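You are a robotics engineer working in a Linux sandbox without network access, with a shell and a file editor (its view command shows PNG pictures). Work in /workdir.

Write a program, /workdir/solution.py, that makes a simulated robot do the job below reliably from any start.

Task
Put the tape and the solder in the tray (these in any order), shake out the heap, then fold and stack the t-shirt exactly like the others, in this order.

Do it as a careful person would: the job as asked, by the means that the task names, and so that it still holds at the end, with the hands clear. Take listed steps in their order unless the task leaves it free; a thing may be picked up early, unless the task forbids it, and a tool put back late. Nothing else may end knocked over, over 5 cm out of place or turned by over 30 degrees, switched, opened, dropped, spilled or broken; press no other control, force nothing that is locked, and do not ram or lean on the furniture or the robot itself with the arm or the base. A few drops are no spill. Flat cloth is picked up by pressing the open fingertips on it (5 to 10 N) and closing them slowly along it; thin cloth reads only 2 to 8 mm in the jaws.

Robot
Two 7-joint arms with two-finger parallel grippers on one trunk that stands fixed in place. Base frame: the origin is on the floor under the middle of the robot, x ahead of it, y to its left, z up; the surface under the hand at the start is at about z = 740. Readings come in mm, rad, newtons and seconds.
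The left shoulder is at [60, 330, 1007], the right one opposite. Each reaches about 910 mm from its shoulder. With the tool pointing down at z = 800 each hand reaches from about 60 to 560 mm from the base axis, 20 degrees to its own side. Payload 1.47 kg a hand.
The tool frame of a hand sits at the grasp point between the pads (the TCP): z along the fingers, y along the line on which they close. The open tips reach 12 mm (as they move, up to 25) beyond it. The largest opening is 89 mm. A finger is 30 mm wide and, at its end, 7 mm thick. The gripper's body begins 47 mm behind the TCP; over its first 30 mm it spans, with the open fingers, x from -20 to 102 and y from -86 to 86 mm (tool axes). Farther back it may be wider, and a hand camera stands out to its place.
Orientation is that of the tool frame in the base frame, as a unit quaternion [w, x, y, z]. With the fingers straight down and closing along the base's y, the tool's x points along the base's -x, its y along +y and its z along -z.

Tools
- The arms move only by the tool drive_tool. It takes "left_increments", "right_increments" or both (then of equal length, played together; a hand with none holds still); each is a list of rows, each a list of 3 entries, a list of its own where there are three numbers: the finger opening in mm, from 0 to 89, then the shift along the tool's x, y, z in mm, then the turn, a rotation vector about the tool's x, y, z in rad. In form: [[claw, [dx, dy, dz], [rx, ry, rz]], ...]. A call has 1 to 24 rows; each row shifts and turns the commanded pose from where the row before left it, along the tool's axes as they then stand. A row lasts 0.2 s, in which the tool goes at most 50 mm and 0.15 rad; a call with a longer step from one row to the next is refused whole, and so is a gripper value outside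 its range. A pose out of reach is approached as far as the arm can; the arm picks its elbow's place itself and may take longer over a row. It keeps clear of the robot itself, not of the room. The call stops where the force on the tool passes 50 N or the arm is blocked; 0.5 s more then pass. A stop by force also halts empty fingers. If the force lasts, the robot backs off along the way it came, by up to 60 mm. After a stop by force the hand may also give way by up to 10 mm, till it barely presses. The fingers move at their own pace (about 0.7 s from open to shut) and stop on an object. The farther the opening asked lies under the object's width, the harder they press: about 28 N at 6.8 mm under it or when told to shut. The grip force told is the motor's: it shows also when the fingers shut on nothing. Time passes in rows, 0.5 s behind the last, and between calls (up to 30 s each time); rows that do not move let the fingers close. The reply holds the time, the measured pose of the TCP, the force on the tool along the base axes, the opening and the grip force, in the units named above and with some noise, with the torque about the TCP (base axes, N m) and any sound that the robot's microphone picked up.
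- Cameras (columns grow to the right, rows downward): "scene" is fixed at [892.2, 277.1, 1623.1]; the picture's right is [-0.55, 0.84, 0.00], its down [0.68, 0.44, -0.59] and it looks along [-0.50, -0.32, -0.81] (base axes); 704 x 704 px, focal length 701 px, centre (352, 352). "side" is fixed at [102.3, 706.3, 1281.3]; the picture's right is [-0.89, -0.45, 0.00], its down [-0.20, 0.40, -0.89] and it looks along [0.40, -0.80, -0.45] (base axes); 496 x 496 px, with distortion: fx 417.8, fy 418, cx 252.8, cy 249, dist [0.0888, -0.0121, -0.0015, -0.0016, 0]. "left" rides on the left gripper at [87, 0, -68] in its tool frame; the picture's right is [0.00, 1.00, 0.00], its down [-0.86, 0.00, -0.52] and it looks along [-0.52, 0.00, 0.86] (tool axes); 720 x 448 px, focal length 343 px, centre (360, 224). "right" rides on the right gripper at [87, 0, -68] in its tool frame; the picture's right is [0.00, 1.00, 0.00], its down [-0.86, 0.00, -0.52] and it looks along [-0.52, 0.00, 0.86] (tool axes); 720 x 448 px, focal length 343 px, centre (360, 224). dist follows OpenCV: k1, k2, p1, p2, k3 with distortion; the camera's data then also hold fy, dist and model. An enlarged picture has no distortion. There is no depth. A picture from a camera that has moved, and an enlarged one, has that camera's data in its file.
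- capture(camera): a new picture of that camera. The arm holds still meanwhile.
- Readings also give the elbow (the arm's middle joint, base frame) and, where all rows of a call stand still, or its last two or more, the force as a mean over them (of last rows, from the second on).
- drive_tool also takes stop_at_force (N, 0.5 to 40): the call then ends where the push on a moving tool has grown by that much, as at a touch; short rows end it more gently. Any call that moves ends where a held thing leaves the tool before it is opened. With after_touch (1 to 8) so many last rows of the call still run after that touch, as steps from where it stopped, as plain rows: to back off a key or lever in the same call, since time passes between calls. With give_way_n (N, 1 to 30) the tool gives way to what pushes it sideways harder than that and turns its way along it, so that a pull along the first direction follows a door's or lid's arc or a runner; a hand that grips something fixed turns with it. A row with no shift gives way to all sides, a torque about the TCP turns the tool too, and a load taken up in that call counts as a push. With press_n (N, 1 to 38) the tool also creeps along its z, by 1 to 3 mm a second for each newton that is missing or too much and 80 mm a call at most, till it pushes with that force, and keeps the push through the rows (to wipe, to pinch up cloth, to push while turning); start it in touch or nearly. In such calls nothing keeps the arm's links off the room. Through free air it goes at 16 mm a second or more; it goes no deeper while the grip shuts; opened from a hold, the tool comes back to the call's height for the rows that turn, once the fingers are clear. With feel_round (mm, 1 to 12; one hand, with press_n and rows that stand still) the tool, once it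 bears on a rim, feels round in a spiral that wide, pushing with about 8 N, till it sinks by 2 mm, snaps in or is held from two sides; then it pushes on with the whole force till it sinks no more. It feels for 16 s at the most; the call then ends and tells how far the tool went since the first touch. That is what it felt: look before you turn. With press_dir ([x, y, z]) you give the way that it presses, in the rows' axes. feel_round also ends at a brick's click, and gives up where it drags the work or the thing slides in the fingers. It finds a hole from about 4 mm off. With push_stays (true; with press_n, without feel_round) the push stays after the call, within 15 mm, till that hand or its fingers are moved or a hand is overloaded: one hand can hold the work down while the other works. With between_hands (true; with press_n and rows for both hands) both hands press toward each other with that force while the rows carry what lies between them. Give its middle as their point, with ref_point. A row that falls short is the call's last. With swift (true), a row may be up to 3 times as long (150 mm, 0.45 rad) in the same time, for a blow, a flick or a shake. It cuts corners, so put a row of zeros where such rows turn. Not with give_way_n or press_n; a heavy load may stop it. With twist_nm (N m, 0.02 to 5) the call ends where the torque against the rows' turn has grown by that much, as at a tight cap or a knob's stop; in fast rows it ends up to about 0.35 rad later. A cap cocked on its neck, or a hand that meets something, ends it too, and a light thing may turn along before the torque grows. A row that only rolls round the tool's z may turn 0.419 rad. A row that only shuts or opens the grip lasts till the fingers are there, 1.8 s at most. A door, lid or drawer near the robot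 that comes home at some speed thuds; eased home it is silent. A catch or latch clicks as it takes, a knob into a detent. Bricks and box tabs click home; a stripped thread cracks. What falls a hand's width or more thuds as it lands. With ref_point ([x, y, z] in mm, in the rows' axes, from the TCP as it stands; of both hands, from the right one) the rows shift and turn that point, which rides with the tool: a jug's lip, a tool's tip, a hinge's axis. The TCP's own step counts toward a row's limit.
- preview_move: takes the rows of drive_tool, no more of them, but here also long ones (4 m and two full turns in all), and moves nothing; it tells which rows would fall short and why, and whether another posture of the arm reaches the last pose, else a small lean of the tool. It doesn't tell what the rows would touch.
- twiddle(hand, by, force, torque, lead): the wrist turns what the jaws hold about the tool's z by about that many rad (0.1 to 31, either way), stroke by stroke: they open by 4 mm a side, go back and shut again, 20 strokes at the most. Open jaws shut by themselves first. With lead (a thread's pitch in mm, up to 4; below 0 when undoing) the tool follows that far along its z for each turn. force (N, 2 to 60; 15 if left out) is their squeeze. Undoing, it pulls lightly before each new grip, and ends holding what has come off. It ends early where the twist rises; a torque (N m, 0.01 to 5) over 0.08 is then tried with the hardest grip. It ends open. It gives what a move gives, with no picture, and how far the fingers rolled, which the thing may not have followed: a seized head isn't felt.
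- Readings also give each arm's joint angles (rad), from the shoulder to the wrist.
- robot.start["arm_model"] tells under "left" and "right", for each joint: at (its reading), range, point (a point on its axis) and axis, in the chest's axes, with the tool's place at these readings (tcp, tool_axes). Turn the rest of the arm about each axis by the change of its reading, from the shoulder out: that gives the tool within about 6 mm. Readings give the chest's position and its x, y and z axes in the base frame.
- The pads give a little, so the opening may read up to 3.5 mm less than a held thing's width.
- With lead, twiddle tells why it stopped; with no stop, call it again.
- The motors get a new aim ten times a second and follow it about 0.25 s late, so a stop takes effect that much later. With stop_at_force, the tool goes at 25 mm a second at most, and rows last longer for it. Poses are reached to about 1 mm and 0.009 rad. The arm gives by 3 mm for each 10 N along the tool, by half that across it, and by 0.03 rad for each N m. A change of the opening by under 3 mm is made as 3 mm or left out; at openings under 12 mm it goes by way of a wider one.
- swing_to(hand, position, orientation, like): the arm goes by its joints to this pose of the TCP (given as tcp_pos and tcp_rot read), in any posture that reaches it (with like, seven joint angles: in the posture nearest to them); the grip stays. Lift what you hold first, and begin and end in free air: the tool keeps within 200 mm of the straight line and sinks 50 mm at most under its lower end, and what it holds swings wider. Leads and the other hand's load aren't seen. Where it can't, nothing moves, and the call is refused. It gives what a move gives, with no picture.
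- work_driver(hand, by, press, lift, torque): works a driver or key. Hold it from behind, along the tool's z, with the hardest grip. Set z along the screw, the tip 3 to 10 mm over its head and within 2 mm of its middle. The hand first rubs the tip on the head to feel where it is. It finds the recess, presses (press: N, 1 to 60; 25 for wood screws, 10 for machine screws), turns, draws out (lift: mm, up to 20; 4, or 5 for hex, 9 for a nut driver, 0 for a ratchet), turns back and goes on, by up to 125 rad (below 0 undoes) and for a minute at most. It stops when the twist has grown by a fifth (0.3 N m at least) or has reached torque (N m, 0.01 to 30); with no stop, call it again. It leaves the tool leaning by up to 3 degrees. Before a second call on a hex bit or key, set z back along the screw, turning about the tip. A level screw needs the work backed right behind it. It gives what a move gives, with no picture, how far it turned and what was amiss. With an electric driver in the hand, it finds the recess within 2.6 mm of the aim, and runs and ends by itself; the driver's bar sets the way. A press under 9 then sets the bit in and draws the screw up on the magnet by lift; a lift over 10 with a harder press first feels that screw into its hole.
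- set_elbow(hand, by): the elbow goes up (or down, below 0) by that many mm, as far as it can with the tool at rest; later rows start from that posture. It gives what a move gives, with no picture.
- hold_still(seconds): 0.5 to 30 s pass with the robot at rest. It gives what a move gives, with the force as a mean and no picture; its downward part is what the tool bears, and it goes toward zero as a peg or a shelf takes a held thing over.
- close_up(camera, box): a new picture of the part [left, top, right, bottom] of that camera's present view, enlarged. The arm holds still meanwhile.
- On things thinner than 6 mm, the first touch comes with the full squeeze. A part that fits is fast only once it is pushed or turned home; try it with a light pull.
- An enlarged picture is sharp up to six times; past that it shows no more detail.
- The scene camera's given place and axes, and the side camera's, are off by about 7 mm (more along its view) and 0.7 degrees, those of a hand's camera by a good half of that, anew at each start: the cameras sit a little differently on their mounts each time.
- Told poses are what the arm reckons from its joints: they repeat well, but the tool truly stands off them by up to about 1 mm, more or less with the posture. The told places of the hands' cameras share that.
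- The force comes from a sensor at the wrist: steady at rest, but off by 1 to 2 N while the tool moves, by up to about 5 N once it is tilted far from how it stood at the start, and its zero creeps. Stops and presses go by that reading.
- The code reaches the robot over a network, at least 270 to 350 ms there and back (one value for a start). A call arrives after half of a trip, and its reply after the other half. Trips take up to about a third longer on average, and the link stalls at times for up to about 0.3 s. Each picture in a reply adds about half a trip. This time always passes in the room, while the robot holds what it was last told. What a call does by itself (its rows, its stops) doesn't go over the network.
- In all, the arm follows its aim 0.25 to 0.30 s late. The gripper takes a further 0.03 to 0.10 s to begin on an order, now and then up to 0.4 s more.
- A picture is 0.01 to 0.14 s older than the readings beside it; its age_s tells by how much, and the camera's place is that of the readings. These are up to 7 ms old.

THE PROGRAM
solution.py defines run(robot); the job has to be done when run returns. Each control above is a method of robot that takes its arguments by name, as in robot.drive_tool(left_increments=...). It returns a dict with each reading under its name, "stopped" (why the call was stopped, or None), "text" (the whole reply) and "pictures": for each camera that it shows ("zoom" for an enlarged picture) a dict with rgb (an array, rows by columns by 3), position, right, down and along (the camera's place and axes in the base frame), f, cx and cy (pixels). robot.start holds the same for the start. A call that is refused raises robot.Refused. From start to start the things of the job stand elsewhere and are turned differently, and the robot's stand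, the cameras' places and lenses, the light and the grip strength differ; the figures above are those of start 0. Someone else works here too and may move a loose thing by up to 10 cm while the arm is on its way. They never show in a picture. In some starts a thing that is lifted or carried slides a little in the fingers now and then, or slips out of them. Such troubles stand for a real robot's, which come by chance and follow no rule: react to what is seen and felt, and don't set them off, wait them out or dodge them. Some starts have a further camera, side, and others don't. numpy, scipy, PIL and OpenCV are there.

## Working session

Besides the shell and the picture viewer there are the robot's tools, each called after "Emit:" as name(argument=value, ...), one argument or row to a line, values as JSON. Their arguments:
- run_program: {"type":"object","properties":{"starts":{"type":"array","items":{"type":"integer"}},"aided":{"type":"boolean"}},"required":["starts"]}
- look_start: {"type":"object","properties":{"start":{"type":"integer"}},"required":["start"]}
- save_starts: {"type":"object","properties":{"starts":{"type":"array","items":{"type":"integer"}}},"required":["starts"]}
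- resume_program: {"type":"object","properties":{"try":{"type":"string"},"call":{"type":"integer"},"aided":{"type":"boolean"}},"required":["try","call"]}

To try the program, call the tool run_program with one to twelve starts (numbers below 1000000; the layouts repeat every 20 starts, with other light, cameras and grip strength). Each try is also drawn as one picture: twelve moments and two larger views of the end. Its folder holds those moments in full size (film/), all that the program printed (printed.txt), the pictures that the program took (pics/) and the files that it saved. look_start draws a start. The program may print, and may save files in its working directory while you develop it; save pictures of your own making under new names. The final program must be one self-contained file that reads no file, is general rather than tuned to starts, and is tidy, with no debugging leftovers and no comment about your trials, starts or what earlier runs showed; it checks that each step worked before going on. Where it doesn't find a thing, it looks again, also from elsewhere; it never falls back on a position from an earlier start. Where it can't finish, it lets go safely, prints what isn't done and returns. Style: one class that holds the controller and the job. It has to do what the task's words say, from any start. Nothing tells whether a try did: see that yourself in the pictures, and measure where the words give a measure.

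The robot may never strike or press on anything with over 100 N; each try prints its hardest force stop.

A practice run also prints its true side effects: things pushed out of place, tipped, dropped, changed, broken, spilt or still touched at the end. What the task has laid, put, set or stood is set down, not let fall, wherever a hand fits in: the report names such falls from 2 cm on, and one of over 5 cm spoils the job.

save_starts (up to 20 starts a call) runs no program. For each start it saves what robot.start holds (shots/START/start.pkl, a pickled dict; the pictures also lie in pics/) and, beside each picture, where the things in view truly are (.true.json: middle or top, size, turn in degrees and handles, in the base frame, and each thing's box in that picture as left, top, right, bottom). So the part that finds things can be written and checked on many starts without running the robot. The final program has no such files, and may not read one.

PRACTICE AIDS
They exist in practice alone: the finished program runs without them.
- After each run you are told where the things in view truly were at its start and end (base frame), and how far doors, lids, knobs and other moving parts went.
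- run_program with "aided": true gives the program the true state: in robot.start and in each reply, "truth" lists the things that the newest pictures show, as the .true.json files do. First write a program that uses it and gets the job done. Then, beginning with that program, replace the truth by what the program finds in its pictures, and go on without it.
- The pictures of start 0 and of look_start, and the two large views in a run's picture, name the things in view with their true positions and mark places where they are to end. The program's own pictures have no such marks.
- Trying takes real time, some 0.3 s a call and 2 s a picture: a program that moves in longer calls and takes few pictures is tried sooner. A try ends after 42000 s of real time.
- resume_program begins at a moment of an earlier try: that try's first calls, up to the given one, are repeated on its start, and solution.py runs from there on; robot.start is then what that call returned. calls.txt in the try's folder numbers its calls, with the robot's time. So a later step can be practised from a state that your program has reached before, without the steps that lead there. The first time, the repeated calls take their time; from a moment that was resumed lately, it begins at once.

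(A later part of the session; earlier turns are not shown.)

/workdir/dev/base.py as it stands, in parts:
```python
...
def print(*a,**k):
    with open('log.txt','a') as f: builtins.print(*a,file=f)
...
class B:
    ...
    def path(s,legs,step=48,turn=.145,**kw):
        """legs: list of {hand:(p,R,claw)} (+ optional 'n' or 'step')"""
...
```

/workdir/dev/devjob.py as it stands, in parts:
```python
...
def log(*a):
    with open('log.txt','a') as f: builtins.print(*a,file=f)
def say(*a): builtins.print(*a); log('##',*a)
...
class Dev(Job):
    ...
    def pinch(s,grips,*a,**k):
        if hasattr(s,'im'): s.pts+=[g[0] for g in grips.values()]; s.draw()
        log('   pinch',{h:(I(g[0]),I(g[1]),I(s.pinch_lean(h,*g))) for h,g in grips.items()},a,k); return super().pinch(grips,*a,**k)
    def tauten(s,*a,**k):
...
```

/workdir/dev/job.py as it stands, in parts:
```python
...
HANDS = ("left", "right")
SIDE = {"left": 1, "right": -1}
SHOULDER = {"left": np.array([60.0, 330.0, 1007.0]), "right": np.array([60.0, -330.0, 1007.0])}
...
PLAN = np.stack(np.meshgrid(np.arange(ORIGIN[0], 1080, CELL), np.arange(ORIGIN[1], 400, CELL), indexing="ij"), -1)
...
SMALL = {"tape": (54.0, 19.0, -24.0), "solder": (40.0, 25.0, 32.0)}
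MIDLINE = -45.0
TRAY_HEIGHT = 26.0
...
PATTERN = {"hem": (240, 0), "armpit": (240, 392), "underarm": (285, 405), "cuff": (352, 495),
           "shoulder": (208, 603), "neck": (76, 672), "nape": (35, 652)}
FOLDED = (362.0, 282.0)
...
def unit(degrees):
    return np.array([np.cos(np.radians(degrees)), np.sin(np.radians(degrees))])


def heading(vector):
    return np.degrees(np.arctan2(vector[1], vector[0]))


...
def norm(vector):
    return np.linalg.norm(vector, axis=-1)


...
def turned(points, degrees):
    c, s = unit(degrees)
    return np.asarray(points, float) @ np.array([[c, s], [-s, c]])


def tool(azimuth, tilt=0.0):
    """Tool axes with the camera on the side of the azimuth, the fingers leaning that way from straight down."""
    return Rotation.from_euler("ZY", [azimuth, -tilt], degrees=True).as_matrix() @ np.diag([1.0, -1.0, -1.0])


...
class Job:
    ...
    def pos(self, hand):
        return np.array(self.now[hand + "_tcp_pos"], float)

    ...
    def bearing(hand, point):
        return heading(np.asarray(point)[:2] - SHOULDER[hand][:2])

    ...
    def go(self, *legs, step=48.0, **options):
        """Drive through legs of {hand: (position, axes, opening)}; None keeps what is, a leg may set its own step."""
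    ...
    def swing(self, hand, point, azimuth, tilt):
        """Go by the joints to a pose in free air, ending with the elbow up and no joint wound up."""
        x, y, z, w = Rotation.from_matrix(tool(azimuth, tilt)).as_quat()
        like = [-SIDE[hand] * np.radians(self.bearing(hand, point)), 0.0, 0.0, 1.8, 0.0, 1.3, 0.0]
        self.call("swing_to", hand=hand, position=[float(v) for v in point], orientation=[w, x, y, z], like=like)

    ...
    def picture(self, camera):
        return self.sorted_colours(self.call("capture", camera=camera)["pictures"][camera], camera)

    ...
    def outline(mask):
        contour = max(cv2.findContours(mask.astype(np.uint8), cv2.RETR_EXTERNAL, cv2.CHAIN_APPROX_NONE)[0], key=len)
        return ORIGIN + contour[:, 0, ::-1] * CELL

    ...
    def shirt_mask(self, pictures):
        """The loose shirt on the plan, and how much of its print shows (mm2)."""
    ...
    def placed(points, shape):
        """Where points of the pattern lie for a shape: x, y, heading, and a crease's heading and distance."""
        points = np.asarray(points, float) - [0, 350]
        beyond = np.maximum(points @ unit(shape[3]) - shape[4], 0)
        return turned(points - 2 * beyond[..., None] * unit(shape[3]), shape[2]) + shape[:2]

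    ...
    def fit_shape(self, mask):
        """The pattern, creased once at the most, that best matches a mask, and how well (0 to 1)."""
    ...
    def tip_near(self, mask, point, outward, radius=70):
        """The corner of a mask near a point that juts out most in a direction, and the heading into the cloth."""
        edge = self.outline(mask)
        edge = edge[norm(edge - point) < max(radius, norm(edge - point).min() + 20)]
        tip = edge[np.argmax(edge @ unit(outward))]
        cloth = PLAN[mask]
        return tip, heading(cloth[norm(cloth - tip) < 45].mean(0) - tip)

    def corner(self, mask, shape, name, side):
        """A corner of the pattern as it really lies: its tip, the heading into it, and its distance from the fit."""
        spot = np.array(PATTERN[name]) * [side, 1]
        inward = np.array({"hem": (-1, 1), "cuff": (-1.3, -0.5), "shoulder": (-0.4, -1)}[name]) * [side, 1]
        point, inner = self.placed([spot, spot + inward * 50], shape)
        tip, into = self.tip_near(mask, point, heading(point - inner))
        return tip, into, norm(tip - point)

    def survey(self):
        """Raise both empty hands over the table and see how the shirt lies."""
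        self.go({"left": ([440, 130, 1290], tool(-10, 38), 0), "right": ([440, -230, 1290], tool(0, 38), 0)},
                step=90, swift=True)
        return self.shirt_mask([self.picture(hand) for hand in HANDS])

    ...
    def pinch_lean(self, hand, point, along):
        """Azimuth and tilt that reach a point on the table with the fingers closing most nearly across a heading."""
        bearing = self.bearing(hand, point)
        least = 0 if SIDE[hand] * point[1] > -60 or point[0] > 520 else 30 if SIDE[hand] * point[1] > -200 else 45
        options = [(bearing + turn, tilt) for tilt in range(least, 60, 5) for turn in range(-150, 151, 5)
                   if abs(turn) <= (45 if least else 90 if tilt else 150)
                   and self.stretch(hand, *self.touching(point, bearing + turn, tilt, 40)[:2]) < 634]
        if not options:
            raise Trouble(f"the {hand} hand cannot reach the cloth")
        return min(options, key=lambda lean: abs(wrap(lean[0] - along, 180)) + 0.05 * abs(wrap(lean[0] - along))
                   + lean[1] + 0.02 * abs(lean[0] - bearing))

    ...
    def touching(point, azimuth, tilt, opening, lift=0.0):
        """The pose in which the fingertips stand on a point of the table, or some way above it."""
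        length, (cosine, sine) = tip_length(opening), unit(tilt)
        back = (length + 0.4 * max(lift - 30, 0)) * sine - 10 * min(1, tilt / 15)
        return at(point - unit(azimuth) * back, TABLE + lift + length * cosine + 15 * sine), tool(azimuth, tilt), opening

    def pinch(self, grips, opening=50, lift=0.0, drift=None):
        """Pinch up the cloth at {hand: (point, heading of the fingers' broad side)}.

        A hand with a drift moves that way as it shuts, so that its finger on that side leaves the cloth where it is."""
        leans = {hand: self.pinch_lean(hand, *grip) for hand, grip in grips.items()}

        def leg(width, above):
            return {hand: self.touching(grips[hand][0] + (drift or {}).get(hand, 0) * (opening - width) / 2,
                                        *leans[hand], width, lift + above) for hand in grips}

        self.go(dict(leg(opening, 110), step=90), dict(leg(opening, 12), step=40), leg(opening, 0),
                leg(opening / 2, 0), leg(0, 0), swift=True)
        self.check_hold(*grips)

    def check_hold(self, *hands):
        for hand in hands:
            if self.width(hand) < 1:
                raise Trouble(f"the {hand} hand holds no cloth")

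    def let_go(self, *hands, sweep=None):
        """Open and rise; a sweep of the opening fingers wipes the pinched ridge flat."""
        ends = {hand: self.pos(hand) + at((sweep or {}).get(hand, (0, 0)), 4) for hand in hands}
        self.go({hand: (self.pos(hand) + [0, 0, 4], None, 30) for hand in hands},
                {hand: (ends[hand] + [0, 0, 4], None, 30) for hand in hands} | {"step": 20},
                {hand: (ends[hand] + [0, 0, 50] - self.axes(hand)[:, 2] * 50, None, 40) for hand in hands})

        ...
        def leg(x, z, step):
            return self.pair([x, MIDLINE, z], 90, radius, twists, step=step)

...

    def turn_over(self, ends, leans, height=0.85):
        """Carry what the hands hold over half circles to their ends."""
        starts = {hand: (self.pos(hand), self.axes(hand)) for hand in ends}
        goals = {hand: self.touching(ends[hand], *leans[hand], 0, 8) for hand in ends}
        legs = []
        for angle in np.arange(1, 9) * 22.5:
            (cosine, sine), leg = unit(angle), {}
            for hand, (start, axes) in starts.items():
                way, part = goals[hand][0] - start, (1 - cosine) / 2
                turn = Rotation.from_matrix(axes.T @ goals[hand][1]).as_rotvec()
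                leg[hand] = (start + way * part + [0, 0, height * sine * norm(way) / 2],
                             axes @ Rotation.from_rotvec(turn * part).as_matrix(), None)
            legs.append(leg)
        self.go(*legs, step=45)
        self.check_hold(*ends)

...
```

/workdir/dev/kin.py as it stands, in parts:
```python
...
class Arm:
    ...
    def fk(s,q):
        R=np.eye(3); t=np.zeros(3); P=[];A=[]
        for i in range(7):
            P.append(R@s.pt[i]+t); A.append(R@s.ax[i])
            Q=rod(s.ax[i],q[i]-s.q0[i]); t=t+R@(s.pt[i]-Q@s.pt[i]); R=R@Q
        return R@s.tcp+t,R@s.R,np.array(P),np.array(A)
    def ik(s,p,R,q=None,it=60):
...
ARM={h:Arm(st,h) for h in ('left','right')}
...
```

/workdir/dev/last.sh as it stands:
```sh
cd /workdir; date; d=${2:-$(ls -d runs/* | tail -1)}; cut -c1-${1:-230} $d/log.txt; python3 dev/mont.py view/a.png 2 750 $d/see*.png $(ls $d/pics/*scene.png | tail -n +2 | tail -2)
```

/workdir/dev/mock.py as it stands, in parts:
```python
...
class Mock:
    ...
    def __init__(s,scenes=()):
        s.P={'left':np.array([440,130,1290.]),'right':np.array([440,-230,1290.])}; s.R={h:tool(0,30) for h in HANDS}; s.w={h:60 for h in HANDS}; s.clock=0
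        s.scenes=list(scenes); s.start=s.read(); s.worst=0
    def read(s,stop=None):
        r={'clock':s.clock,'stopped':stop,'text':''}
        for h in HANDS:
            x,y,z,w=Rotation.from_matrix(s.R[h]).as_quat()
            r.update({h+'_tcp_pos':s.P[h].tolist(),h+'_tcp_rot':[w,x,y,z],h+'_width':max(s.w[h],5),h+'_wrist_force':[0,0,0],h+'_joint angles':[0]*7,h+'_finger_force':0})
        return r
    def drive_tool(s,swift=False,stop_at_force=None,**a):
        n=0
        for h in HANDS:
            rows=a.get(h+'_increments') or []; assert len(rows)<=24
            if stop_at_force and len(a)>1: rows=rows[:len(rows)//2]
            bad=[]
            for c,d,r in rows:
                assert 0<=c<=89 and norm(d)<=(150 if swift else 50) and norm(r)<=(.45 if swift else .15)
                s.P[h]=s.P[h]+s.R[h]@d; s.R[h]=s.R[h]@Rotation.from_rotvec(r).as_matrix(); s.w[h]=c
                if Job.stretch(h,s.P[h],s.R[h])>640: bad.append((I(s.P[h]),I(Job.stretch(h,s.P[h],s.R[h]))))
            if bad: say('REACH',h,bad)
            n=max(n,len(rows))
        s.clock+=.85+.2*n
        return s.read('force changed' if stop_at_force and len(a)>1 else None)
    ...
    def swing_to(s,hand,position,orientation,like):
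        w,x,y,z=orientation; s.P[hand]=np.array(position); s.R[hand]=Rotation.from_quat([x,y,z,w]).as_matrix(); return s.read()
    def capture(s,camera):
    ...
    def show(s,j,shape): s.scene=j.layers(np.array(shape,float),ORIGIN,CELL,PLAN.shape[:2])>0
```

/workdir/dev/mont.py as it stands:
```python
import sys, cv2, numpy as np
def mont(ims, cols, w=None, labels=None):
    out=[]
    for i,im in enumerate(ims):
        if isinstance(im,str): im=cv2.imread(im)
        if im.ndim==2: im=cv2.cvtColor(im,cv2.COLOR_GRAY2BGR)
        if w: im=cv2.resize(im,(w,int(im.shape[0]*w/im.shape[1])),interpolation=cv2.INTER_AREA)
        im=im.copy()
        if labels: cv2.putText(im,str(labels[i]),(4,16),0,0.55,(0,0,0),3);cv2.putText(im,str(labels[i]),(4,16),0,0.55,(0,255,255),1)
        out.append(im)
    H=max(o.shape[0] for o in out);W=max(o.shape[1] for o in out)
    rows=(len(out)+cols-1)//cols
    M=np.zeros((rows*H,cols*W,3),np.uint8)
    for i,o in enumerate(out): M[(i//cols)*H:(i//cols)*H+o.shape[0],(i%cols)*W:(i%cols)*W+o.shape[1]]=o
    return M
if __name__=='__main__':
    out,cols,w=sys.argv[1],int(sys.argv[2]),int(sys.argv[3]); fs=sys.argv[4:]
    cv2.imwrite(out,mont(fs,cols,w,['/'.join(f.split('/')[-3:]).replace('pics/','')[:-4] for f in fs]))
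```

View /workdir/view/a.png

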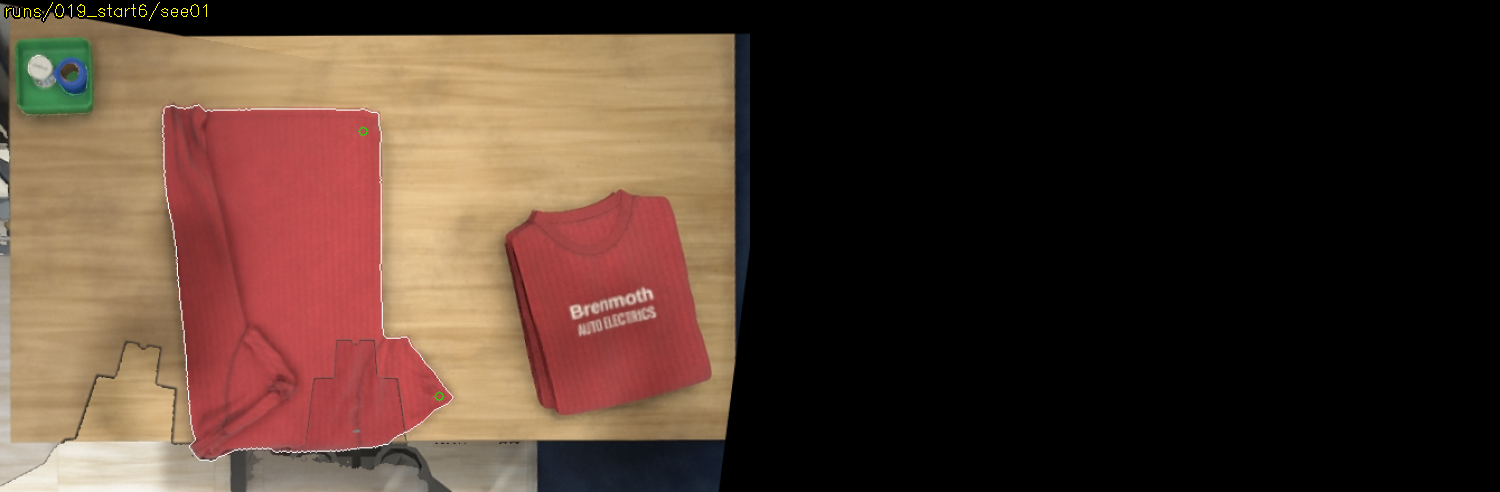

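```bash
cd /workdir; grep -n "out of reach" runs/019_start6/log.txt | cut -c150-700; cat dev/kin.py
```

```text
,0.3,0.7,-0.1] ['left hand out of reach, approached as far as the arm can: row 8 (row 8: the arm would meet the other arm; short by 13.0 mm and 0.035 rad)']
import numpy as np, pickle
from scipy.spatial.transform import Rotation as Rot
def frame(yaw=0., tilt=0., toward=0.):
    R0=np.diag([-1.,1.,-1.]); a=np.radians(toward)
    return Rot.from_rotvec(np.radians(tilt)*np.array([np.sin(a),-np.cos(a),0])).as_matrix()@Rot.from_euler('z',yaw,degrees=True).as_matrix()@R0
def rod(a,t):
    K=np.array([[0,-a[2],a[1]],[a[2],0,-a[0]],[-a[1],a[0],0]]); return np.eye(3)+np.sin(t)*K+(1-np.cos(t))*K@K
class Arm:
    def __init__(s,st,h):
        m=st['arm_model'][h]; c=np.array(st['chest position'])
        s.q0=np.array(m['at']); s.lim=np.array(m['range']); s.pt=np.array(m['point'])+c; s.ax=np.array(m['axis']); s.ax/=np.linalg.norm(s.ax,axis=1)[:,None]
        s.tcp=np.array(m['tcp'])+c; s.R=Rot.from_matrix(np.array(m['tool_axes']).T).as_matrix()
    def fk(s,q):
        R=np.eye(3); t=np.zeros(3); P=[];A=[]
        for i in range(7):
            P.append(R@s.pt[i]+t); A.append(R@s.ax[i])
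            Q=rod(s.ax[i],q[i]-s.q0[i]); t=t+R@(s.pt[i]-Q@s.pt[i]); R=R@Q
        return R@s.tcp+t,R@s.R,np.array(P),np.array(A)
    def ik(s,p,R,q=None,it=60):
        q=(s.q0 if q is None else q).copy(); mid=s.lim.mean(1); half=(s.lim[:,1]-s.lim[:,0])/2
        for k in range(it):
            x,Q,P,A=s.fk(q); e=np.r_[(p-x)/300,Rot.from_matrix(R@Q.T).as_rotvec()]
            if np.linalg.norm(e)<1e-3: break
            J=np.vstack([np.cross(A,x-P).T/300,A.T]); n=np.linalg.norm(e); e=e*min(1,.3/n)
            w=np.ones(7)
            for _ in range(3):
                Jw=J*w; dq=w*(Jw.T@np.linalg.solve(Jw@Jw.T+1e-3*np.eye(6),e))
                bad=((q+dq>s.lim[:,1]-.02)&(dq>0))|((q+dq<s.lim[:,0]+.02)&(dq<0))
                if not (bad&(w>0)).any(): break
                w[bad]=0
            q=np.clip(q+dq,s.lim[:,0]+.02,s.lim[:,1]-.02)
        x,Q,P,A=s.fk(q)
        return q,np.linalg.norm(p-x)+300*np.linalg.norm(Rot.from_matrix(R@Q.T).as_rotvec())
st=pickle.load(open('/workdir/shots/0/start.pkl','rb'))
ARM={h:Arm(st,h) for h in ('left','right')}
if __name__=='__main__':
    a=ARM['right']; print(a.fk(np.array([0.019, 0.508, -1.042, 1.211, 0.436, 1.653, -3.021]))[:2])
    print(a.fk(np.array([2.244, -1.091, -1.098, 0.82, -1.468, 2.492, -3.056]))[0])
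    for h in ARM:
        a=ARM[h]; print(h); x,Q,P,A=a.fk(np.zeros(7)); print(np.round(P),np.round(A,2),x,np.round(Q,2))
```

```bash
cd /workdir; python3 - <<'E'
import re
s=open('dev/job.py').read()
s=s.replace('''    def pinch(self, grips, opening=50, lift=0.0, drift=None):''','''    def pinch(self, grips, opening=50, lift=0.0, drift=None, before=(), over=110):''')
s=s.replace('''        self.go(dict(leg(opening, 110), step=90), dict''','''        self.go(*before, dict(leg(opening, over), step=90), dict''')
a=s.index('    def turn_over('); 
s=s[:a]+'''    def turn_over(self, ends, leans, height=0.85, duck=None):
        """Carry what the hands hold over half circles to their ends; one may lean over to duck under the other arm."""
        starts = {hand: (self.pos(hand), self.axes(hand)) for hand in ends}
        goals = {hand: self.touching(ends[hand], *leans[hand], 0, 8) for hand in ends}
        legs = []
        for angle in np.arange(1, 9) * 22.5:
            (cosine, sine), leg = unit(angle), {}
            for hand, (start, axes) in starts.items():
                way, part = goals[hand][0] - start, (1 - cosine) / 2
                turn = Rotation.from_matrix(axes.T @ goals[hand][1]).as_rotvec() * part
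                turn[1] += 0.4 * sine * (hand == duck)
                leg[hand] = (start + way * part + [0, 0, height * sine * norm(way) / 2],
                             axes @ Rotation.from_rotvec(turn).as_matrix(), None)
            legs.append(leg)
        self.go(*legs, step=45)
        self.check_hold(*ends)

    def frame(self, mask, shape):
        """Refine the shape of the flat shirt by its straight side edges and its hem."""
        for _ in range(2):
            across, up = (turned(self.outline(mask) - shape[:2], -shape[2]) + [0, 350]).T
            lines = [np.polyfit(up[part], across[part], 1) for part in
                     ((abs(up - 190) < 150) & (across * side > 0) for side in (1, -1))]
            slope, offset = np.mean(lines, 0)
            hem = np.median(up[(abs(across) < 120) & (up < 150)])
            shape = np.array([*self.placed([offset + slope * (350 + hem), 350 + hem], shape),
                              shape[2] - np.degrees(slope), 0, 900])
        return shape

    def fold_side(self, mask, shape, side):
        """Fold a side of the flat shirt in, with its sleeve, by the corner of the hem and the cuff."""
        far, near = HANDS[::side]
        out, up = unit(shape[2]) * side, unit(shape[2] + 90)
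        hem = self.corner(mask, shape, "hem", side)[0] - out * 18 + up * 32
        tip, into, _ = self.corner(mask, shape, "cuff", side)
        cuff = tip + unit(into) * 18
        aside = {far: ([640, 250 * side, 1150], None, None), "step": 100}
        low = {near: ([390, MIDLINE - 30 * side, 860], tool(60 * side, 45), None), "step": 100}
        self.pinch({far: (hem, shape[2] - 90), near: (cuff, heading(out))}, 30, drift={far: -out},
                   before=[aside | {near: ([400, -150 * side, 1050], None, None)}, low], over=45)
        ends = {hand: point + out * (FOLDED[1] - 2 * (point - shape[:2]) @ out + slack)
                for hand, point, slack in ((far, hem, -2), (near, cuff, -10))}
        self.turn_over(ends, {far: self.pinch_lean(far, ends[far], shape[2] - 90),
                              near: (heading(out) - 20 * side, 35)}, duck=near)
        self.let_go(*HANDS, sweep={far: -out * 15})

    def fold_hem(self, mask, shape):
        """Fold the lower part of the narrowed shirt up onto its shoulders."""
        up, grips, drift, ends = unit(shape[2] + 90), {}, {}, {}
        for hand in HANDS:
            out = unit(shape[2]) * SIDE[hand]
            tip, _ = self.tip_near(mask, self.placed([SIDE[hand] * FOLDED[1] / 2, 0], shape), heading(out - up))
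            grips[hand], drift[hand] = (tip - out * 24 + up * 18, shape[2] - 90), -out
            ends[hand] = self.placed([SIDE[hand] * (FOLDED[1] / 2 - 38), 2 * (PATTERN["neck"][1] - FOLDED[0]) - 35], shape)
        self.pinch(grips, 36, 2, drift)
        self.turn_over(ends, {hand: (shape[2] - 90, 0) for hand in HANDS}, 0.8)
        self.let_go(*HANDS, sweep={hand: up * 25 for hand in HANDS})
'''
open('dev/job.py','w').write(s)
E
python3 -c "
import sys; sys.path.insert(0,'/workdir/dev')
from job import *
print(np.round(tool(0,30)@Rotation.from_rotvec([0,0.4,0]).as_matrix(),2)[:,2], np.round(tool(0,30),2)[:,2])"
cd /tmp/m; cat > t.py <<'E'
import sys; sys.path.insert(0,'/workdir/dev')
from mock import *
open('log.txt','w')
r=Mock(); j=Dev(r)
r.show(j,[531,-45,92,0,600]); m,_=j.survey(); s,q=j.fit_shape(m); s=j.frame(m,s+[5,5,1,0,0]); print(s)
j.fold_side(m,s,1); j.survey(); j.fold_side(m,s,-1)
r.scene&=abs(PLAN[...,1]+45)<141; m,_=j.survey(); j.fold_hem(m,s)
E
python3 t.py; grep -v capture log.txt | cut -c1-160
cat > /workdir/solution.py <<'E'
import sys; sys.path.insert(0,'/workdir/dev')
from devjob import *
def run(robot):
    j=Dev(robot,'013_start6')
    try:
        m,L=j.shirt_mask([j.picture(h) for h in HANDS]); sh,q=j.fit_shape(m); sh=j.frame(m,sh); say(sh)
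        j.fold_side(m,sh,1)
        m,L=j.survey()
        j.fold_side(m,sh,-1)
        m,L=j.survey(); j.picture('scene')
        j.fold_hem(m,sh)
        m,L=j.survey(); j.picture('scene')
    except Trouble as t:
        say('TROUBLE',t); j.picture('scene')
E
```

```text
[ 0.8  0.  -0.6] [ 0.5   0.   -0.87]
[531.2176309  -44.61059172  92.0707355    0.         900.        ]
1 <module>/survey 1 r0(+0) c1.1  l[440,130,1290] w5.0 F[0,0,0] q[0,0,0,0,0,0,0] | r[440,-230,1290] w5.0 F[0,0,0] q[0,0,0,0,0,0,0] ['']
   mask 1 area 334652 letters 0.0
   fit [529, -46, 92, -1, 607] 0.989
   pinch {'left': ([837, 189], 2, [0, 25]), 'right': ([377, 282], 92, [93, 45])} (30,) {'drift': {'left': array([ 0.03613329, -0.99934698])}, 'before': [{'left'
       [ 0.61237244, -0.5       ,  0.61237244],
       [ 0.70710678,  0.        , -0.70710678]]), None), 'step': 100}], 'over': 45}
4 pinch/pinch 15 r1(+1) c5.7  l[837,174,769] w5.0 F[0,0,0] q[0,0,0,0,0,0,0] | r[378,275,768] w5.0 F[0,0,0] q[0,0,0,0,0,0,0] ['']
5 fold_side/turn_over 16 r1(+0) c9.8  l[837,25,777] w5.0 F[0,0,0] q[0,0,0,0,0,0,0] | r[390,-114,777] w5.0 F[0,0,0] q[0,0,0,0,0,0,0] ['']
6 fold_side/let_go 4 r1(+0) c11.4  l[805,10,869] w40.0 F[0,0,0] q[0,0,0,0,0,0,0] | r[381,-141,872] w40.0 F[0,0,0] q[0,0,0,0,0,0,0] ['']
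7 <module>/survey 7 r1(+0) c13.7  l[440,130,1290] w5.0 F[0,0,0] q[0,0,0,0,0,0,0] | r[440,-230,1290] w5.0 F[0,0,0] q[0,0,0,0,0,0,0] ['']
   mask 2 area 334652 letters 0.0
   pinch {'right': ([857, -251], 2, [1, 25]), 'left': ([400, -382], -88, [-89, 45])} (30,) {'drift': {'right': array([-0.03613329,  0.99934698])}, 'before': [{'
       [-0.61237244, -0.5       , -0.61237244],
       [ 0.70710678,  0.        , -0.70710678]]), None), 'step': 100}], 'over': 45}
10 pinch/pinch 15 r1(+0) c18.3  l[400,-375,768] w5.0 F[0,0,0] q[0,0,0,0,0,0,0] | r[856,-236,769] w5.0 F[0,0,0] q[0,0,0,0,0,0,0] ['']
11 fold_side/turn_over 16 r1(+0) c22.4  l[384,15,777] w5.0 F[0,0,0] q[0,0,0,0,0,0,0] | r[848,-95,777] w5.0 F[0,0,0] q[0,0,0,0,0,0,0] ['']
12 fold_side/let_go 4 r1(+0) c24.0  l[373,41,872] w40.0 F[0,0,0] q[0,0,0,0,0,0,0] | r[818,-81,872] w40.0 F[0,0,0] q[0,0,0,0,0,0,0] ['']
13 <module>/survey 7 r1(+0) c26.2  l[440,130,1290] w5.0 F[0,0,0] q[0,0,0,0,0,0,0] | r[440,-230,1290] w5.0 F[0,0,0] q[0,0,0,0,0,0,0] ['']
   mask 3 area 186024 letters 0.0
   pinch {'left': ([855, 69], 2, [2, 40]), 'right': ([867, -157], 2, [2, 35])} (36, 2, {'left': array([ 0.03613329, -0.99934698]), 'right': array([-0.03613329, 
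16 pinch/pinch 13 r1(+0) c30.5  l[850,51,771] w5.0 F[0,0,0] q[0,0,0,0,0,0,0] | r[862,-139,771] w5.0 F[0,0,0] q[0,0,0,0,0,0,0] ['']
17 fold_hem/turn_over 22 r1(+0) c35.8  l[293,50,773] w5.0 F[0,0,0] q[0,0,0,0,0,0,0] | r[300,-156,773] w5.0 F[0,0,0] q[0,0,0,0,0,0,0] ['']
18 fold_hem/let_go 5 r1(+0) c37.6  l[268,49,877] w40.0 F[0,0,0] q[0,0,0,0,0,0,0] | r[275,-157,877] w40.0 F[0,0,0] q[0,0,0,0,0,0,0] ['']
```

```bash
cd /workdir; sed -i "s/for h,g in grips.items()},a,k); return/for h,g in grips.items()},a[:1]); return/" dev/devjob.py
```

```text
(no output)
```

Emit:
resume_program(
  try="018_start6",
  call=84,
  aided=true,
)

```text
start 6: the program ran to its end; ended at 217 s after 10 calls; force stops 0; side effects: odds tray was pushed out of place; picture: runs/020_start6/film.png
truly, at the start (base frame, mm): tape middle [348.0, -52.0, 749.0], turned -59.0 degrees; tray top [418.0, 139.0, 744.0], turned -67.0 degrees; solder middle [367.0, -414.0, 752.0], turned 96.0 degrees; red t-shirt middle [646.0, -219.0, 779.0], its own corners (two of the hem, then the upper outer ends) [[518.0, -214.0, 742.0], [658.0, -184.0, 741.0], [543.0, -326.0, 742.0], [561.0, -151.0, 741.0]], the middle of its top edge [781.0, -251.0, 744.0], 13% lying open; tray middle [418.0, 139.0, 753.0], turned -67.0 degrees
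truly, at the end (base frame, mm): tape middle [938.0, 262.0, 753.0], turned -79.0 degrees; tray top [937.0, 293.0, 744.0], turned -88.0 degrees; solder middle [945.0, 315.0, 756.0], turned 75.0 degrees; red t-shirt middle [525.0, -94.0, 744.0], its own corners (two of the hem, then the upper outer ends) [[882.0, 39.0, 751.0], [875.0, -280.0, 746.0], [349.0, -394.0, 746.0], [369.0, -71.0, 767.0]], the middle of its top edge [262.0, -53.0, 684.0], 70% lying open
[532.66423029 -44.53536862  90.77809775   0.         900.        ]
TROUBLE the left hand fell short
```

```bash
cd /workdir; bash dev/last.sh
```

```text
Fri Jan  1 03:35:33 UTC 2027
1 capture {'camera': 'left'} +1
     {'top_z': 762.0, 'own_corners': [[881, 192, 742], [875, -280, 746], [349, -394, 746], [356, 281, 749]], 'lies_open': 0.91, 'neck': [270, -59, 683]}
2 capture {'camera': 'right'} +1
   mask 1 area 315876 letters 40.0
   fit [523, -49, 91, 2, 633] 0.963
## [532.66423029 -44.53536862  90.77809775   0.         900.        ]
   pinch {'left': ([848, 174], 1, [-1, 25]), 'right': ([365, 269], 91, [93, 45])} (30,)
3 pinch/pinch 15 r19(+17) c200.4  l[849,156,771] w2.0 F[0,1,2] q[0.1,1.3,0.4,0.7,-0.6,0.8,0.5] | r[366,262,770] w2.8 F[0,0,3] q[0.8,1.0,-0.1,1.5,-1.7,-0.6,1.1] 
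4 fold_side/turn_over 16 r68(+49) c205.4  l[841,26,775] w2.0 F[1,0,1] q[0.4,1.3,0.0,0.8,-0.8,0.4,1.0] | r[368,-95,779] w2.4 F[0,1,3] q[0.4,0.3,-0.3,2.7,-1.3,-0.6,0.2] 
5 fold_side/let_go 4 r87(+19) c207.8  l[806,11,864] w39.6 F[0,0,-1] q[0.4,1.0,0.1,1.2,-0.9,0.4,1.1] | r[357,-122,874] w40.4 F[0,0,0] q[0.4,-0.0,-0.3,2.6,-2.0,-0.6,1.0] 
6 run/survey 7 r89(+2) c210.2  l[440,132,1287] w0.0 F[1,0,-1] q[0.3,-0.5,0.2,1.9,-0.1,1.2,0.3] | r[441,-228,1290] w0.0 F[1,-1,0] q[-1.4,-0.4,1.2,1.1,-2.7,-1.5,3.1] 
7 capture {'camera': 'left'} +1
     {'top_z': 774.0, 'own_corners': [[882, 39, 751], [875, -280, 746], [349, -394, 746], [369, -71, 767]], 'lies_open': 0.7, 'neck': [262, -53, 684]}
8 capture {'camera': 'right'} +1
   mask 2 area 242872 letters 52.0
   pinch {'right': ([846, -256], 1, [0, 25]), 'left': ([369, -392], -89, [-87, 45])} (30,)
9 pinch/pinch 15 r95(+4) c216.0  l[377,-234,834] w30.0 F[1,0,0] q[0.6,0.6,0.2,2.0,-1.0,-0.3,0.5] | r[722,-254,1018] w30.0 F[0,0,0] q[-2.8,-1.1,1.7,0.5,-1.8,-1.3,3.0] ['right hand out of reach, approached as far as the arm can: row
## TROUBLE the left hand fell short
10 capture {'camera': 'scene'} +1
```

View /workdir/view/a.png

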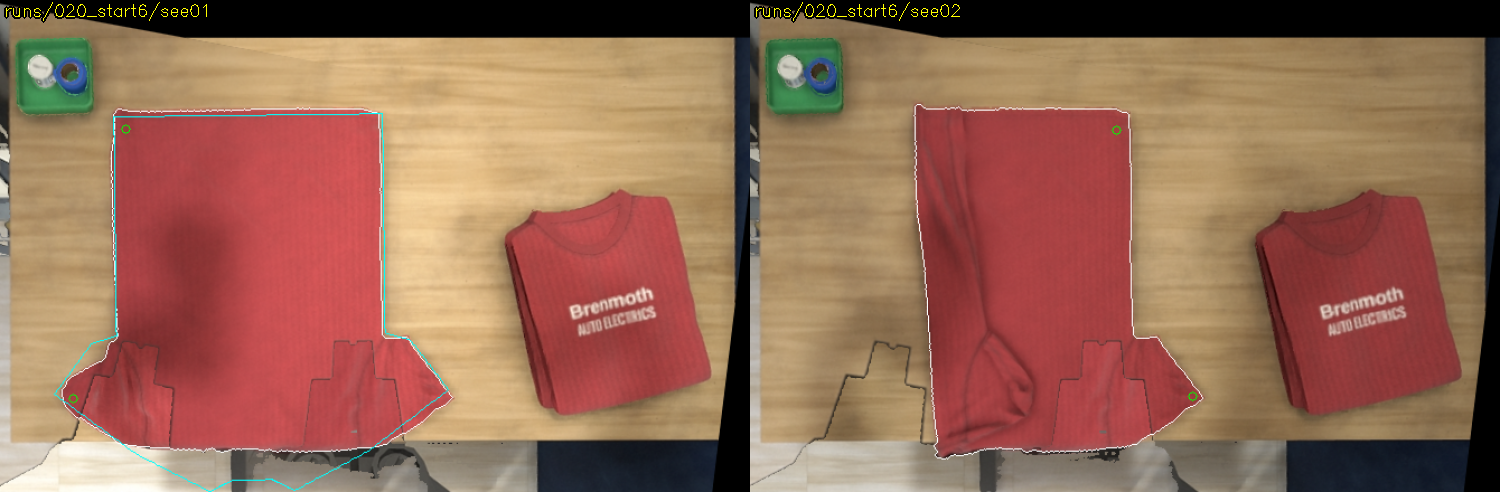

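```bash
cd /workdir; grep -h "out of reach" runs/020_start6/log.txt | cut -c170-700; cat > dev/arms.py <<'E'
import sys; sys.path.insert(0,'/workdir/dev')
from kin import *
import job
from job import tool,Job,unit,at,HANDS
def bones(h,q):
    a=ARM[h]; x,R,P,A=a.fk(np.array(q,float))
    s=job.SHOULDER[h]; u=A[2]*np.sign(A[2]@(P[3]-s)); f=A[4]*np.sign(A[4]@(P[5]-P[3]))
    e=P[3]-A[3]*((P[3]-s)@A[3]); w=P[5]-A[5]*((P[5]-P[4])@A[5]); z=R[:,2]
    return [s,s+u*293,e,w-f*343,w,x-247*z,x-50*z,x]
def seg(a,b,c,d):
    t=np.linspace(0,1,12)[:,None]; return np.linalg.norm((a+(b-a)*t)[:,None]-(c+(d-c)*t)[None],axis=-1).min()
def gap(ql,qr):
    L,R=bones('left',ql),bones('right',qr)
    return min((round(seg(L[i],L[i+1],R[k],R[k+1])),i,k) for i in range(7) for k in range(7))
def up(h,p,R):
    b=np.radians(Job.bearing(h,p)); best=None
    for s in (1,-1):
        q,e=ARM[h].ik(np.array(p,float),R,np.array([s*b,.6,0,1.5,0,.8,0]),200)
        if e<2 and (best is None or abs(q[2])<abs(best[2])): best=q
    return best
if __name__=='__main__':
    for h in HANDS: print(ARM[h].lim.tolist()); print(np.round(bones(h,[0,.6,0,1.5,0,.8,0])).tolist())
    print(gap([0.5,0.8,0.7,1.6,-0.5,0.1,-0.2],[0.3,0.9,-0.4,1.1,0.3,0.7,-0.1]), gap([0.0,1.3,0.6,0.7,-0.9,0.8,0.7],[3.1,-1.5,-1.9,1.8,-1.7,0.5,0.2]))
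    far=lambda y,z:up('left',[845,y,z],tool(0,30))
    for tilt in (0,15,30,45):
        out=[]
        for a in (0,22,45,67,90,135,180):
            c,s=unit(a); p=[370,141+175*c,770+150*s]; q=up('right',p,tool(Job.bearing('right',p),tilt)); qf=far(141+70*c,770+60*s)
            out.append(None if q is None or qf is None else (gap(qf,q)[0],round(q[5],1)))
        print(tilt,out)
E
python3 dev/arms.py
```

```text
ight hand out of reach, approached as far as the arm can: row 9 (row 9: the arm is stretched; short by 78.0 mm and 0.035 rad)']
[[-3.05433, 3.05433], [-2.02458, 2.05949], [-3.05433, 3.05433], [-0.05236, 3.15905], [-3.05433, 3.05433], [-1.65806, 3.10669], [-3.05433, 3.05433]]
[[60.0, 330.0, 1007.0], [225.0, 330.0, 1249.0], [269.0, 330.0, 1219.0], [308.0, 330.0, 1286.0], [604.0, 330.0, 1113.0], [677.0, 330.0, 1131.0], [724.0, 330.0, 940.0], [736.0, 330.0, 892.0]]
[[-3.05433, 3.05433], [-2.02458, 2.05949], [-3.05433, 3.05433], [-0.05236, 3.15905], [-3.05433, 3.05433], [-1.65806, 3.10669], [-3.05433, 3.05433]]
[[60.0, -330.0, 1007.0], [225.0, -330.0, 1249.0], [269.0, -330.0, 1219.0], [307.0, -330.0, 1286.0], [604.0, -330.0, 1113.0], [677.0, -330.0, 1132.0], [724.0, -330.0, 940.0], [736.0, -330.0, 892.0]]
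(123, 5, 1) (218, 1, 5)
0 [(74, np.float64(1.2)), (35, np.float64(1.2)), (23, np.float64(1.2)), (47, np.float64(1.1)), (98, np.float64(1.1)), (193, np.float64(0.8)), (232, np.float64(0.5))]
15 [(84, np.float64(0.6)), (50, np.float64(0.7)), (62, np.float64(0.7)), (100, np.float64(0.7)), (151, np.float64(0.7)), (242, np.float64(0.5)), (289, np.float64(0.1))]
30 [(132, np.float64(0.2)), (108, np.float64(0.2)), (114, np.float64(0.3)), (139, np.float64(0.3)), (181, np.float64(0.2)), (273, np.float64(0.0)), (331, np.float64(-0.4))]
45 [(195, np.float64(-0.3)), (170, np.float64(-0.2)), (162, np.float64(-0.2)), (173, np.float64(-0.2)), (203, np.float64(-0.2)), (283, np.float64(-0.5)), (344, np.float64(-1.0))]
```

```bash
cd /workdir; python3 - <<'E'
s=open('dev/mock.py').read()
s=s.replace("from devjob import *","from devjob import *\nimport arms")
s=s.replace("s.scenes=list(scenes);","s.q={h:arms.up(h,s.P[h],s.R[h]) for h in HANDS}; s.scenes=list(scenes);")
s=s.replace("h+'_joint angles':[0]*7","h+'_joint angles':s.q[h].tolist()")
s=s.replace("        n=0\n","        n=0; Q={h:[s.q[h]] for h in HANDS}\n")
s=s.replace("s.w[h]=c\n","s.w[h]=c\n                s.q[h],e=arms.ARM[h].ik(s.P[h],s.R[h],s.q[h]); Q[h].append(s.q[h])\n")
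s=s.replace("        s.clock+=.85","        g=min((arms.gap(*(Q[h][min(k,len(Q[h])-1)] for h in HANDS)),k) for k in range(n+1)); log('      gap',g,'q6min',[round(min(q[5] for q in Q[h]),1) for h in HANDS].__repr__().replace('np.float64',''))\n        s.clock+=.85")
s=s.replace("s.R[hand]=Rotation.from_quat([x,y,z,w]).as_matrix(); return","s.R[hand]=Rotation.from_quat([x,y,z,w]).as_matrix(); s.q[hand]=arms.ARM[hand].ik(s.P[hand],s.R[hand],np.array(like),200)[0]; return")
open('dev/mock.py','w').write(s)
s=open('dev/job.py').read()
s=s.replace("MIDLINE = -45.0","MIDLINE = -45.0")
s=s.replace('''    def turn_over(self, ends, leans, height=0.85, duck=None):
        """Carry what the hands hold over half circles to their ends; one may lean over to duck under the other arm."""''','''    def turn_over(self, ends, leans, height=0.85):
        """Carry what the hands hold over half circles to their ends."""''')
s=s.replace('''.as_rotvec() * part
                turn[1] += 0.4 * sine * (hand == duck)
''','''.as_rotvec() * part ** 2
''')
s=s.replace("tool(60 * side, 45), None)","tool(95 * side, 5), None)").replace("[390, MIDLINE - 30 * side, 860]","[390, -40 * side, 870]")
s=s.replace("near: (heading(out) - 20 * side, 35)}, duck=near)","near: (heading(out), 0)})")
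s=s.replace("((far, hem, -2), (near, cuff, -10))","((far, hem, -12), (near, cuff, 15))")
s=s.replace('''        self.go({"left": ([440, 130, 1290], tool(-10, 38), 0), "right": ([440, -230, 1290], tool(0, 38), 0)},
                step=90, swift=True)
''','''        views = {"left": ([440, 150, 1290], -10, 38), "right": ([440, -210, 1290], 0, 38)}
        self.go({hand: (point, tool(*lean), 0) for hand, (point, *lean) in views.items()}, step=90, swift=True)
        for hand in HANDS:
            if np.any(abs(np.array(self.now[hand + "_joint angles"])[[0, 4, 5, 6]] - [0, 0, 1.3, 0]) > 1):
                self.swing(hand, *views[hand])
''')
open('dev/job.py','w').write(s)
E
cd /tmp/m; python3 t.py; grep -v capture log.txt | cut -c1-200
```

```text
[531.22111432 -44.58711509  92.06478396   0.         900.        ]
      gap ((360, 4, 4), 0) q6min [(1.2), (1.2)]
1 <module>/survey 1 r0(+0) c1.1  l[440,150,1290] w5.0 F[0,0,0] q[0.6,-0.5,-0.0,1.9,-0.3,1.2,0.4] | r[440,-210,1290] w5.0 F[0,0,0] q[0.3,-0.6,0.1,1.9,-0.2,1.2,0.4] ['']
   mask 1 area 334664 letters 0.0
   fit [529, -45, 92, -2, 615] 0.989
   pinch {'left': ([837, 189], 2, [0, 25]), 'right': ([377, 282], 92, [93, 45])} (30,)
      gap ((152, 1, 3), 17) q6min [(0.5), (0.3)]
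4 pinch/pinch 17 r1(+1) c6.1  l[837,174,769] w5.0 F[0,0,0] q[0.4,1.2,-0.4,1.0,0.4,0.6,0.1] | r[378,275,768] w5.0 F[0,0,0] q[0.9,0.8,0.2,1.7,1.5,0.3,-2.0] ['']
      gap ((144, 3, 5), 5) q6min [(0.3), (0.3)]
5 fold_side/turn_over 16 r1(+0) c10.1  l[836,14,776] w5.0 F[0,0,0] q[0.7,1.4,-0.7,0.9,0.3,0.3,0.6] | r[390,-85,773] w5.0 F[0,0,0] q[0.7,0.2,-0.1,2.5,0.0,0.5,-1.0] ['']
      gap ((141, 3, 5), 4) q6min [(0.3), (0.5)]
6 fold_side/let_go 4 r1(+0) c11.8  l[801,-3,865] w40.0 F[0,0,0] q[0.9,1.1,-0.7,1.2,0.3,0.4,0.6] | r[390,-85,877] w40.0 F[0,0,0] q[0.7,-0.1,-0.1,2.4,-0.0,0.8,-1.0] ['']
      gap ((141, 3, 5), 0) q6min [(0.3), (0.8)]
7 <module>/survey 7 r1(+0) c14.0  l[440,150,1290] w5.0 F[0,0,0] q[2.9,0.6,-2.7,1.9,0.3,1.2,0.0] | r[440,-210,1290] w5.0 F[0,0,0] q[0.3,-0.6,0.1,1.9,-0.2,1.2,0.4] ['']
8 survey/swing 0 r1(+0) c14.0  l[440,150,1290] w5.0 F[0,0,0] q[0.4,-0.5,0.1,1.9,-0.2,1.2,0.3] ['']
   mask 2 area 334664 letters 0.0
   pinch {'right': ([857, -251], 2, [1, 25]), 'left': ([400, -382], -88, [-89, 45])} (30,)
      gap ((152, 4, 1), 16) q6min [(0.3), (0.5)]
11 pinch/pinch 16 r1(+0) c18.9  l[400,-375,768] w5.0 F[0,0,0] q[1.0,1.1,0.1,1.2,1.1,0.3,-1.5] | r[856,-236,769] w5.0 F[0,0,0] q[0.1,1.2,-0.0,0.9,-0.0,0.6,0.1] ['']
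      gap ((126, 5, 1), 4) q6min [(0.3), (0.4)]
12 fold_side/turn_over 16 r1(+0) c22.9  l[387,-14,773] w5.0 F[0,0,0] q[1.1,0.4,-0.3,2.2,0.2,0.6,-0.9] | r[847,-85,777] w5.0 F[0,0,0] q[0.4,1.2,-0.2,0.9,-0.1,0.4,0.4] ['']
      gap ((161, 4, 3), 4) q6min [(0.6), (0.4)]
13 fold_side/let_go 4 r1(+0) c24.6  l[387,-14,877] w40.0 F[0,0,0] q[1.2,0.1,-0.4,2.2,0.1,0.9,-0.8] | r[818,-71,872] w40.0 F[0,0,0] q[0.5,0.9,-0.2,1.2,-0.1,0.5,0.5] ['']
      gap ((161, 4, 3), 0) q6min [(0.9), (0.4)]
14 <module>/survey 7 r1(+0) c26.8  l[440,150,1290] w5.0 F[0,0,0] q[0.8,-0.5,-0.2,1.9,-0.4,1.2,0.5] | r[440,-210,1290] w5.0 F[0,0,0] q[0.7,-0.6,-0.2,1.9,-0.5,1.3,0.6] ['']
   mask 3 area 186028 letters 0.0
   pinch {'left': ([855, 69], 2, [2, 40]), 'right': ([867, -157], 2, [2, 35])} (36,)
      gap ((190, 6, 6), 13) q6min [(0.4), (0.4)]
17 pinch/pinch 13 r2(+0) c31.1  l[850,51,771] w5.0 F[0,0,0] q[0.5,1.3,-0.3,0.8,-0.1,0.4,0.6] | r[862,-139,771] w5.0 F[0,0,0] q[0.4,1.3,-0.3,0.9,0.2,0.4,0.2] ['']
      gap ((190, 6, 6), 0) q6min [(0.4), (0.4)]
18 fold_hem/turn_over 22 r2(+0) c36.3  l[293,50,773] w5.0 F[0,0,0] q[1.3,0.1,-0.4,2.6,0.1,0.4,0.9] | r[300,-156,773] w5.0 F[0,0,0] q[1.2,-0.2,-0.6,2.9,-0.2,0.4,0.7] ['']
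      gap ((206, 4, 4), 0) q6min [(0.4), (0.4)]
19 fold_hem/let_go 5 r2(+0) c38.2  l[268,49,877] w40.0 F[0,0,0] q[1.4,-0.3,-0.4,2.6,-0.2,0.8,1.1] | r[275,-157,877] w40.0 F[0,0,0] q[1.1,-0.6,-0.5,2.8,-0.3,0.9,0.9] ['']
```

```bash
cd /workdir; python3 - <<'E'
s=open('dev/job.py').read()
s=s.replace('''        for angle in np.arange(1, 9) * 22.5:
            (cosine, sine), leg = unit(angle), {}
            for hand, (start, axes) in starts.items():
                way, part = goals[hand][0] - start, (1 - cosine) / 2
''','''        for part in np.arange(1, 11) / 10:
            leg = {}
            for hand, (start, axes) in starts.items():
                way = goals[hand][0] - start
''').replace("height * sine * norm(way) / 2","height * np.sin(np.pi * part) * norm(way) / 2").replace("over half circles to their ends","in arcs to their ends").replace("leans, height=0.85","leans, height=0.8")
s=s.replace("30 if SIDE[hand] * point[1] > -200 else 45","30 if SIDE[hand] * point[1] > -200 else 50").replace("self.go(*legs, step=45)","self.go(*legs, step=49)")
open('dev/job.py','w').write(s)
E
cd /tmp/m; python3 t.py; grep -A1 gap log.txt | grep -B1 "fold_side/turn\|pinch/pinch"| cut -c1-200
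```

```text
[531.22111432 -44.58711509  92.06478396   0.         900.        ]
      gap ((159, 1, 3), 17) q6min [(0.5), (0.3)]
4 pinch/pinch 17 r1(+1) c6.1  l[837,174,769] w5.0 F[0,0,0] q[0.4,1.2,-0.4,1.0,0.4,0.6,0.1] | r[378,273,767] w5.0 F[0,0,0] q[0.9,0.8,0.2,1.7,1.7,0.3,-2.3] ['']
      gap ((159, 1, 3), 0) q6min [(0.3), (0.3)]
5 fold_side/turn_over 14 r1(+0) c9.8  l[836,14,776] w5.0 F[0,0,0] q[0.7,1.4,-0.7,0.9,0.3,0.3,0.6] | r[390,-85,773] w5.0 F[0,0,0] q[0.7,0.2,-0.1,2.5,0.0,0.5,-1.0] ['']
--
      gap ((159, 3, 1), 16) q6min [(0.2), (0.5)]
11 pinch/pinch 16 r1(+0) c18.5  l[400,-373,767] w5.0 F[0,0,0] q[1.0,1.1,0.2,1.3,1.3,0.2,-1.8] | r[856,-236,769] w5.0 F[0,0,0] q[0.1,1.2,-0.0,0.9,-0.0,0.6,0.2] ['']
      gap ((151, 3, 1), 2) q6min [(0.2), (0.4)]
12 fold_side/turn_over 14 r1(+0) c22.1  l[387,-14,773] w5.0 F[0,0,0] q[1.1,0.4,-0.3,2.2,0.2,0.6,-0.9] | r[847,-85,777] w5.0 F[0,0,0] q[0.4,1.2,-0.2,0.9,-0.1,0.4,0.4] ['']
--
      gap ((190, 6, 6), 13) q6min [(0.4), (0.4)]
17 pinch/pinch 13 r2(+0) c30.3  l[850,51,771] w5.0 F[0,0,0] q[0.5,1.3,-0.3,0.8,-0.1,0.4,0.7] | r[862,-139,771] w5.0 F[0,0,0] q[0.4,1.3,-0.3,0.9,0.2,0.4,0.2] ['']
```

Emit:
resume_program(
  try="018_start6",
  call=84,
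  aided=true,
)

```text
start 6: the program ran to its end; ended at 220 s after 11 calls; force stops 0; side effects: odds tray was pushed out of place; shirt is still touched; picture: runs/021_start6/film.png
truly, at the start (base frame, mm): tape middle [348.0, -52.0, 749.0], turned -59.0 degrees; tray top [418.0, 139.0, 744.0], turned -67.0 degrees; solder middle [367.0, -414.0, 752.0], turned 96.0 degrees; red t-shirt middle [646.0, -219.0, 779.0], its own corners (two of the hem, then the upper outer ends) [[518.0, -214.0, 742.0], [658.0, -184.0, 741.0], [543.0, -326.0, 742.0], [561.0, -151.0, 741.0]], the middle of its top edge [781.0, -251.0, 744.0], 13% lying open; tray middle [418.0, 139.0, 753.0], turned -67.0 degrees
truly, at the end (base frame, mm): tape middle [938.0, 262.0, 753.0], turned -79.0 degrees; tray top [937.0, 293.0, 744.0], turned -88.0 degrees; solder middle [945.0, 315.0, 756.0], turned 75.0 degrees; red t-shirt middle [526.0, -84.0, 754.0], its own corners (two of the hem, then the upper outer ends) [[883.0, 35.0, 751.0], [876.0, -193.0, 791.0], [361.0, -275.0, 858.0], [365.0, -61.0, 757.0]], the middle of its top edge [267.0, -62.0, 683.0], 60% lying open
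[532.63973129 -44.62158801  90.77086423   0.         900.        ]
TROUBLE the left hand fell short
```

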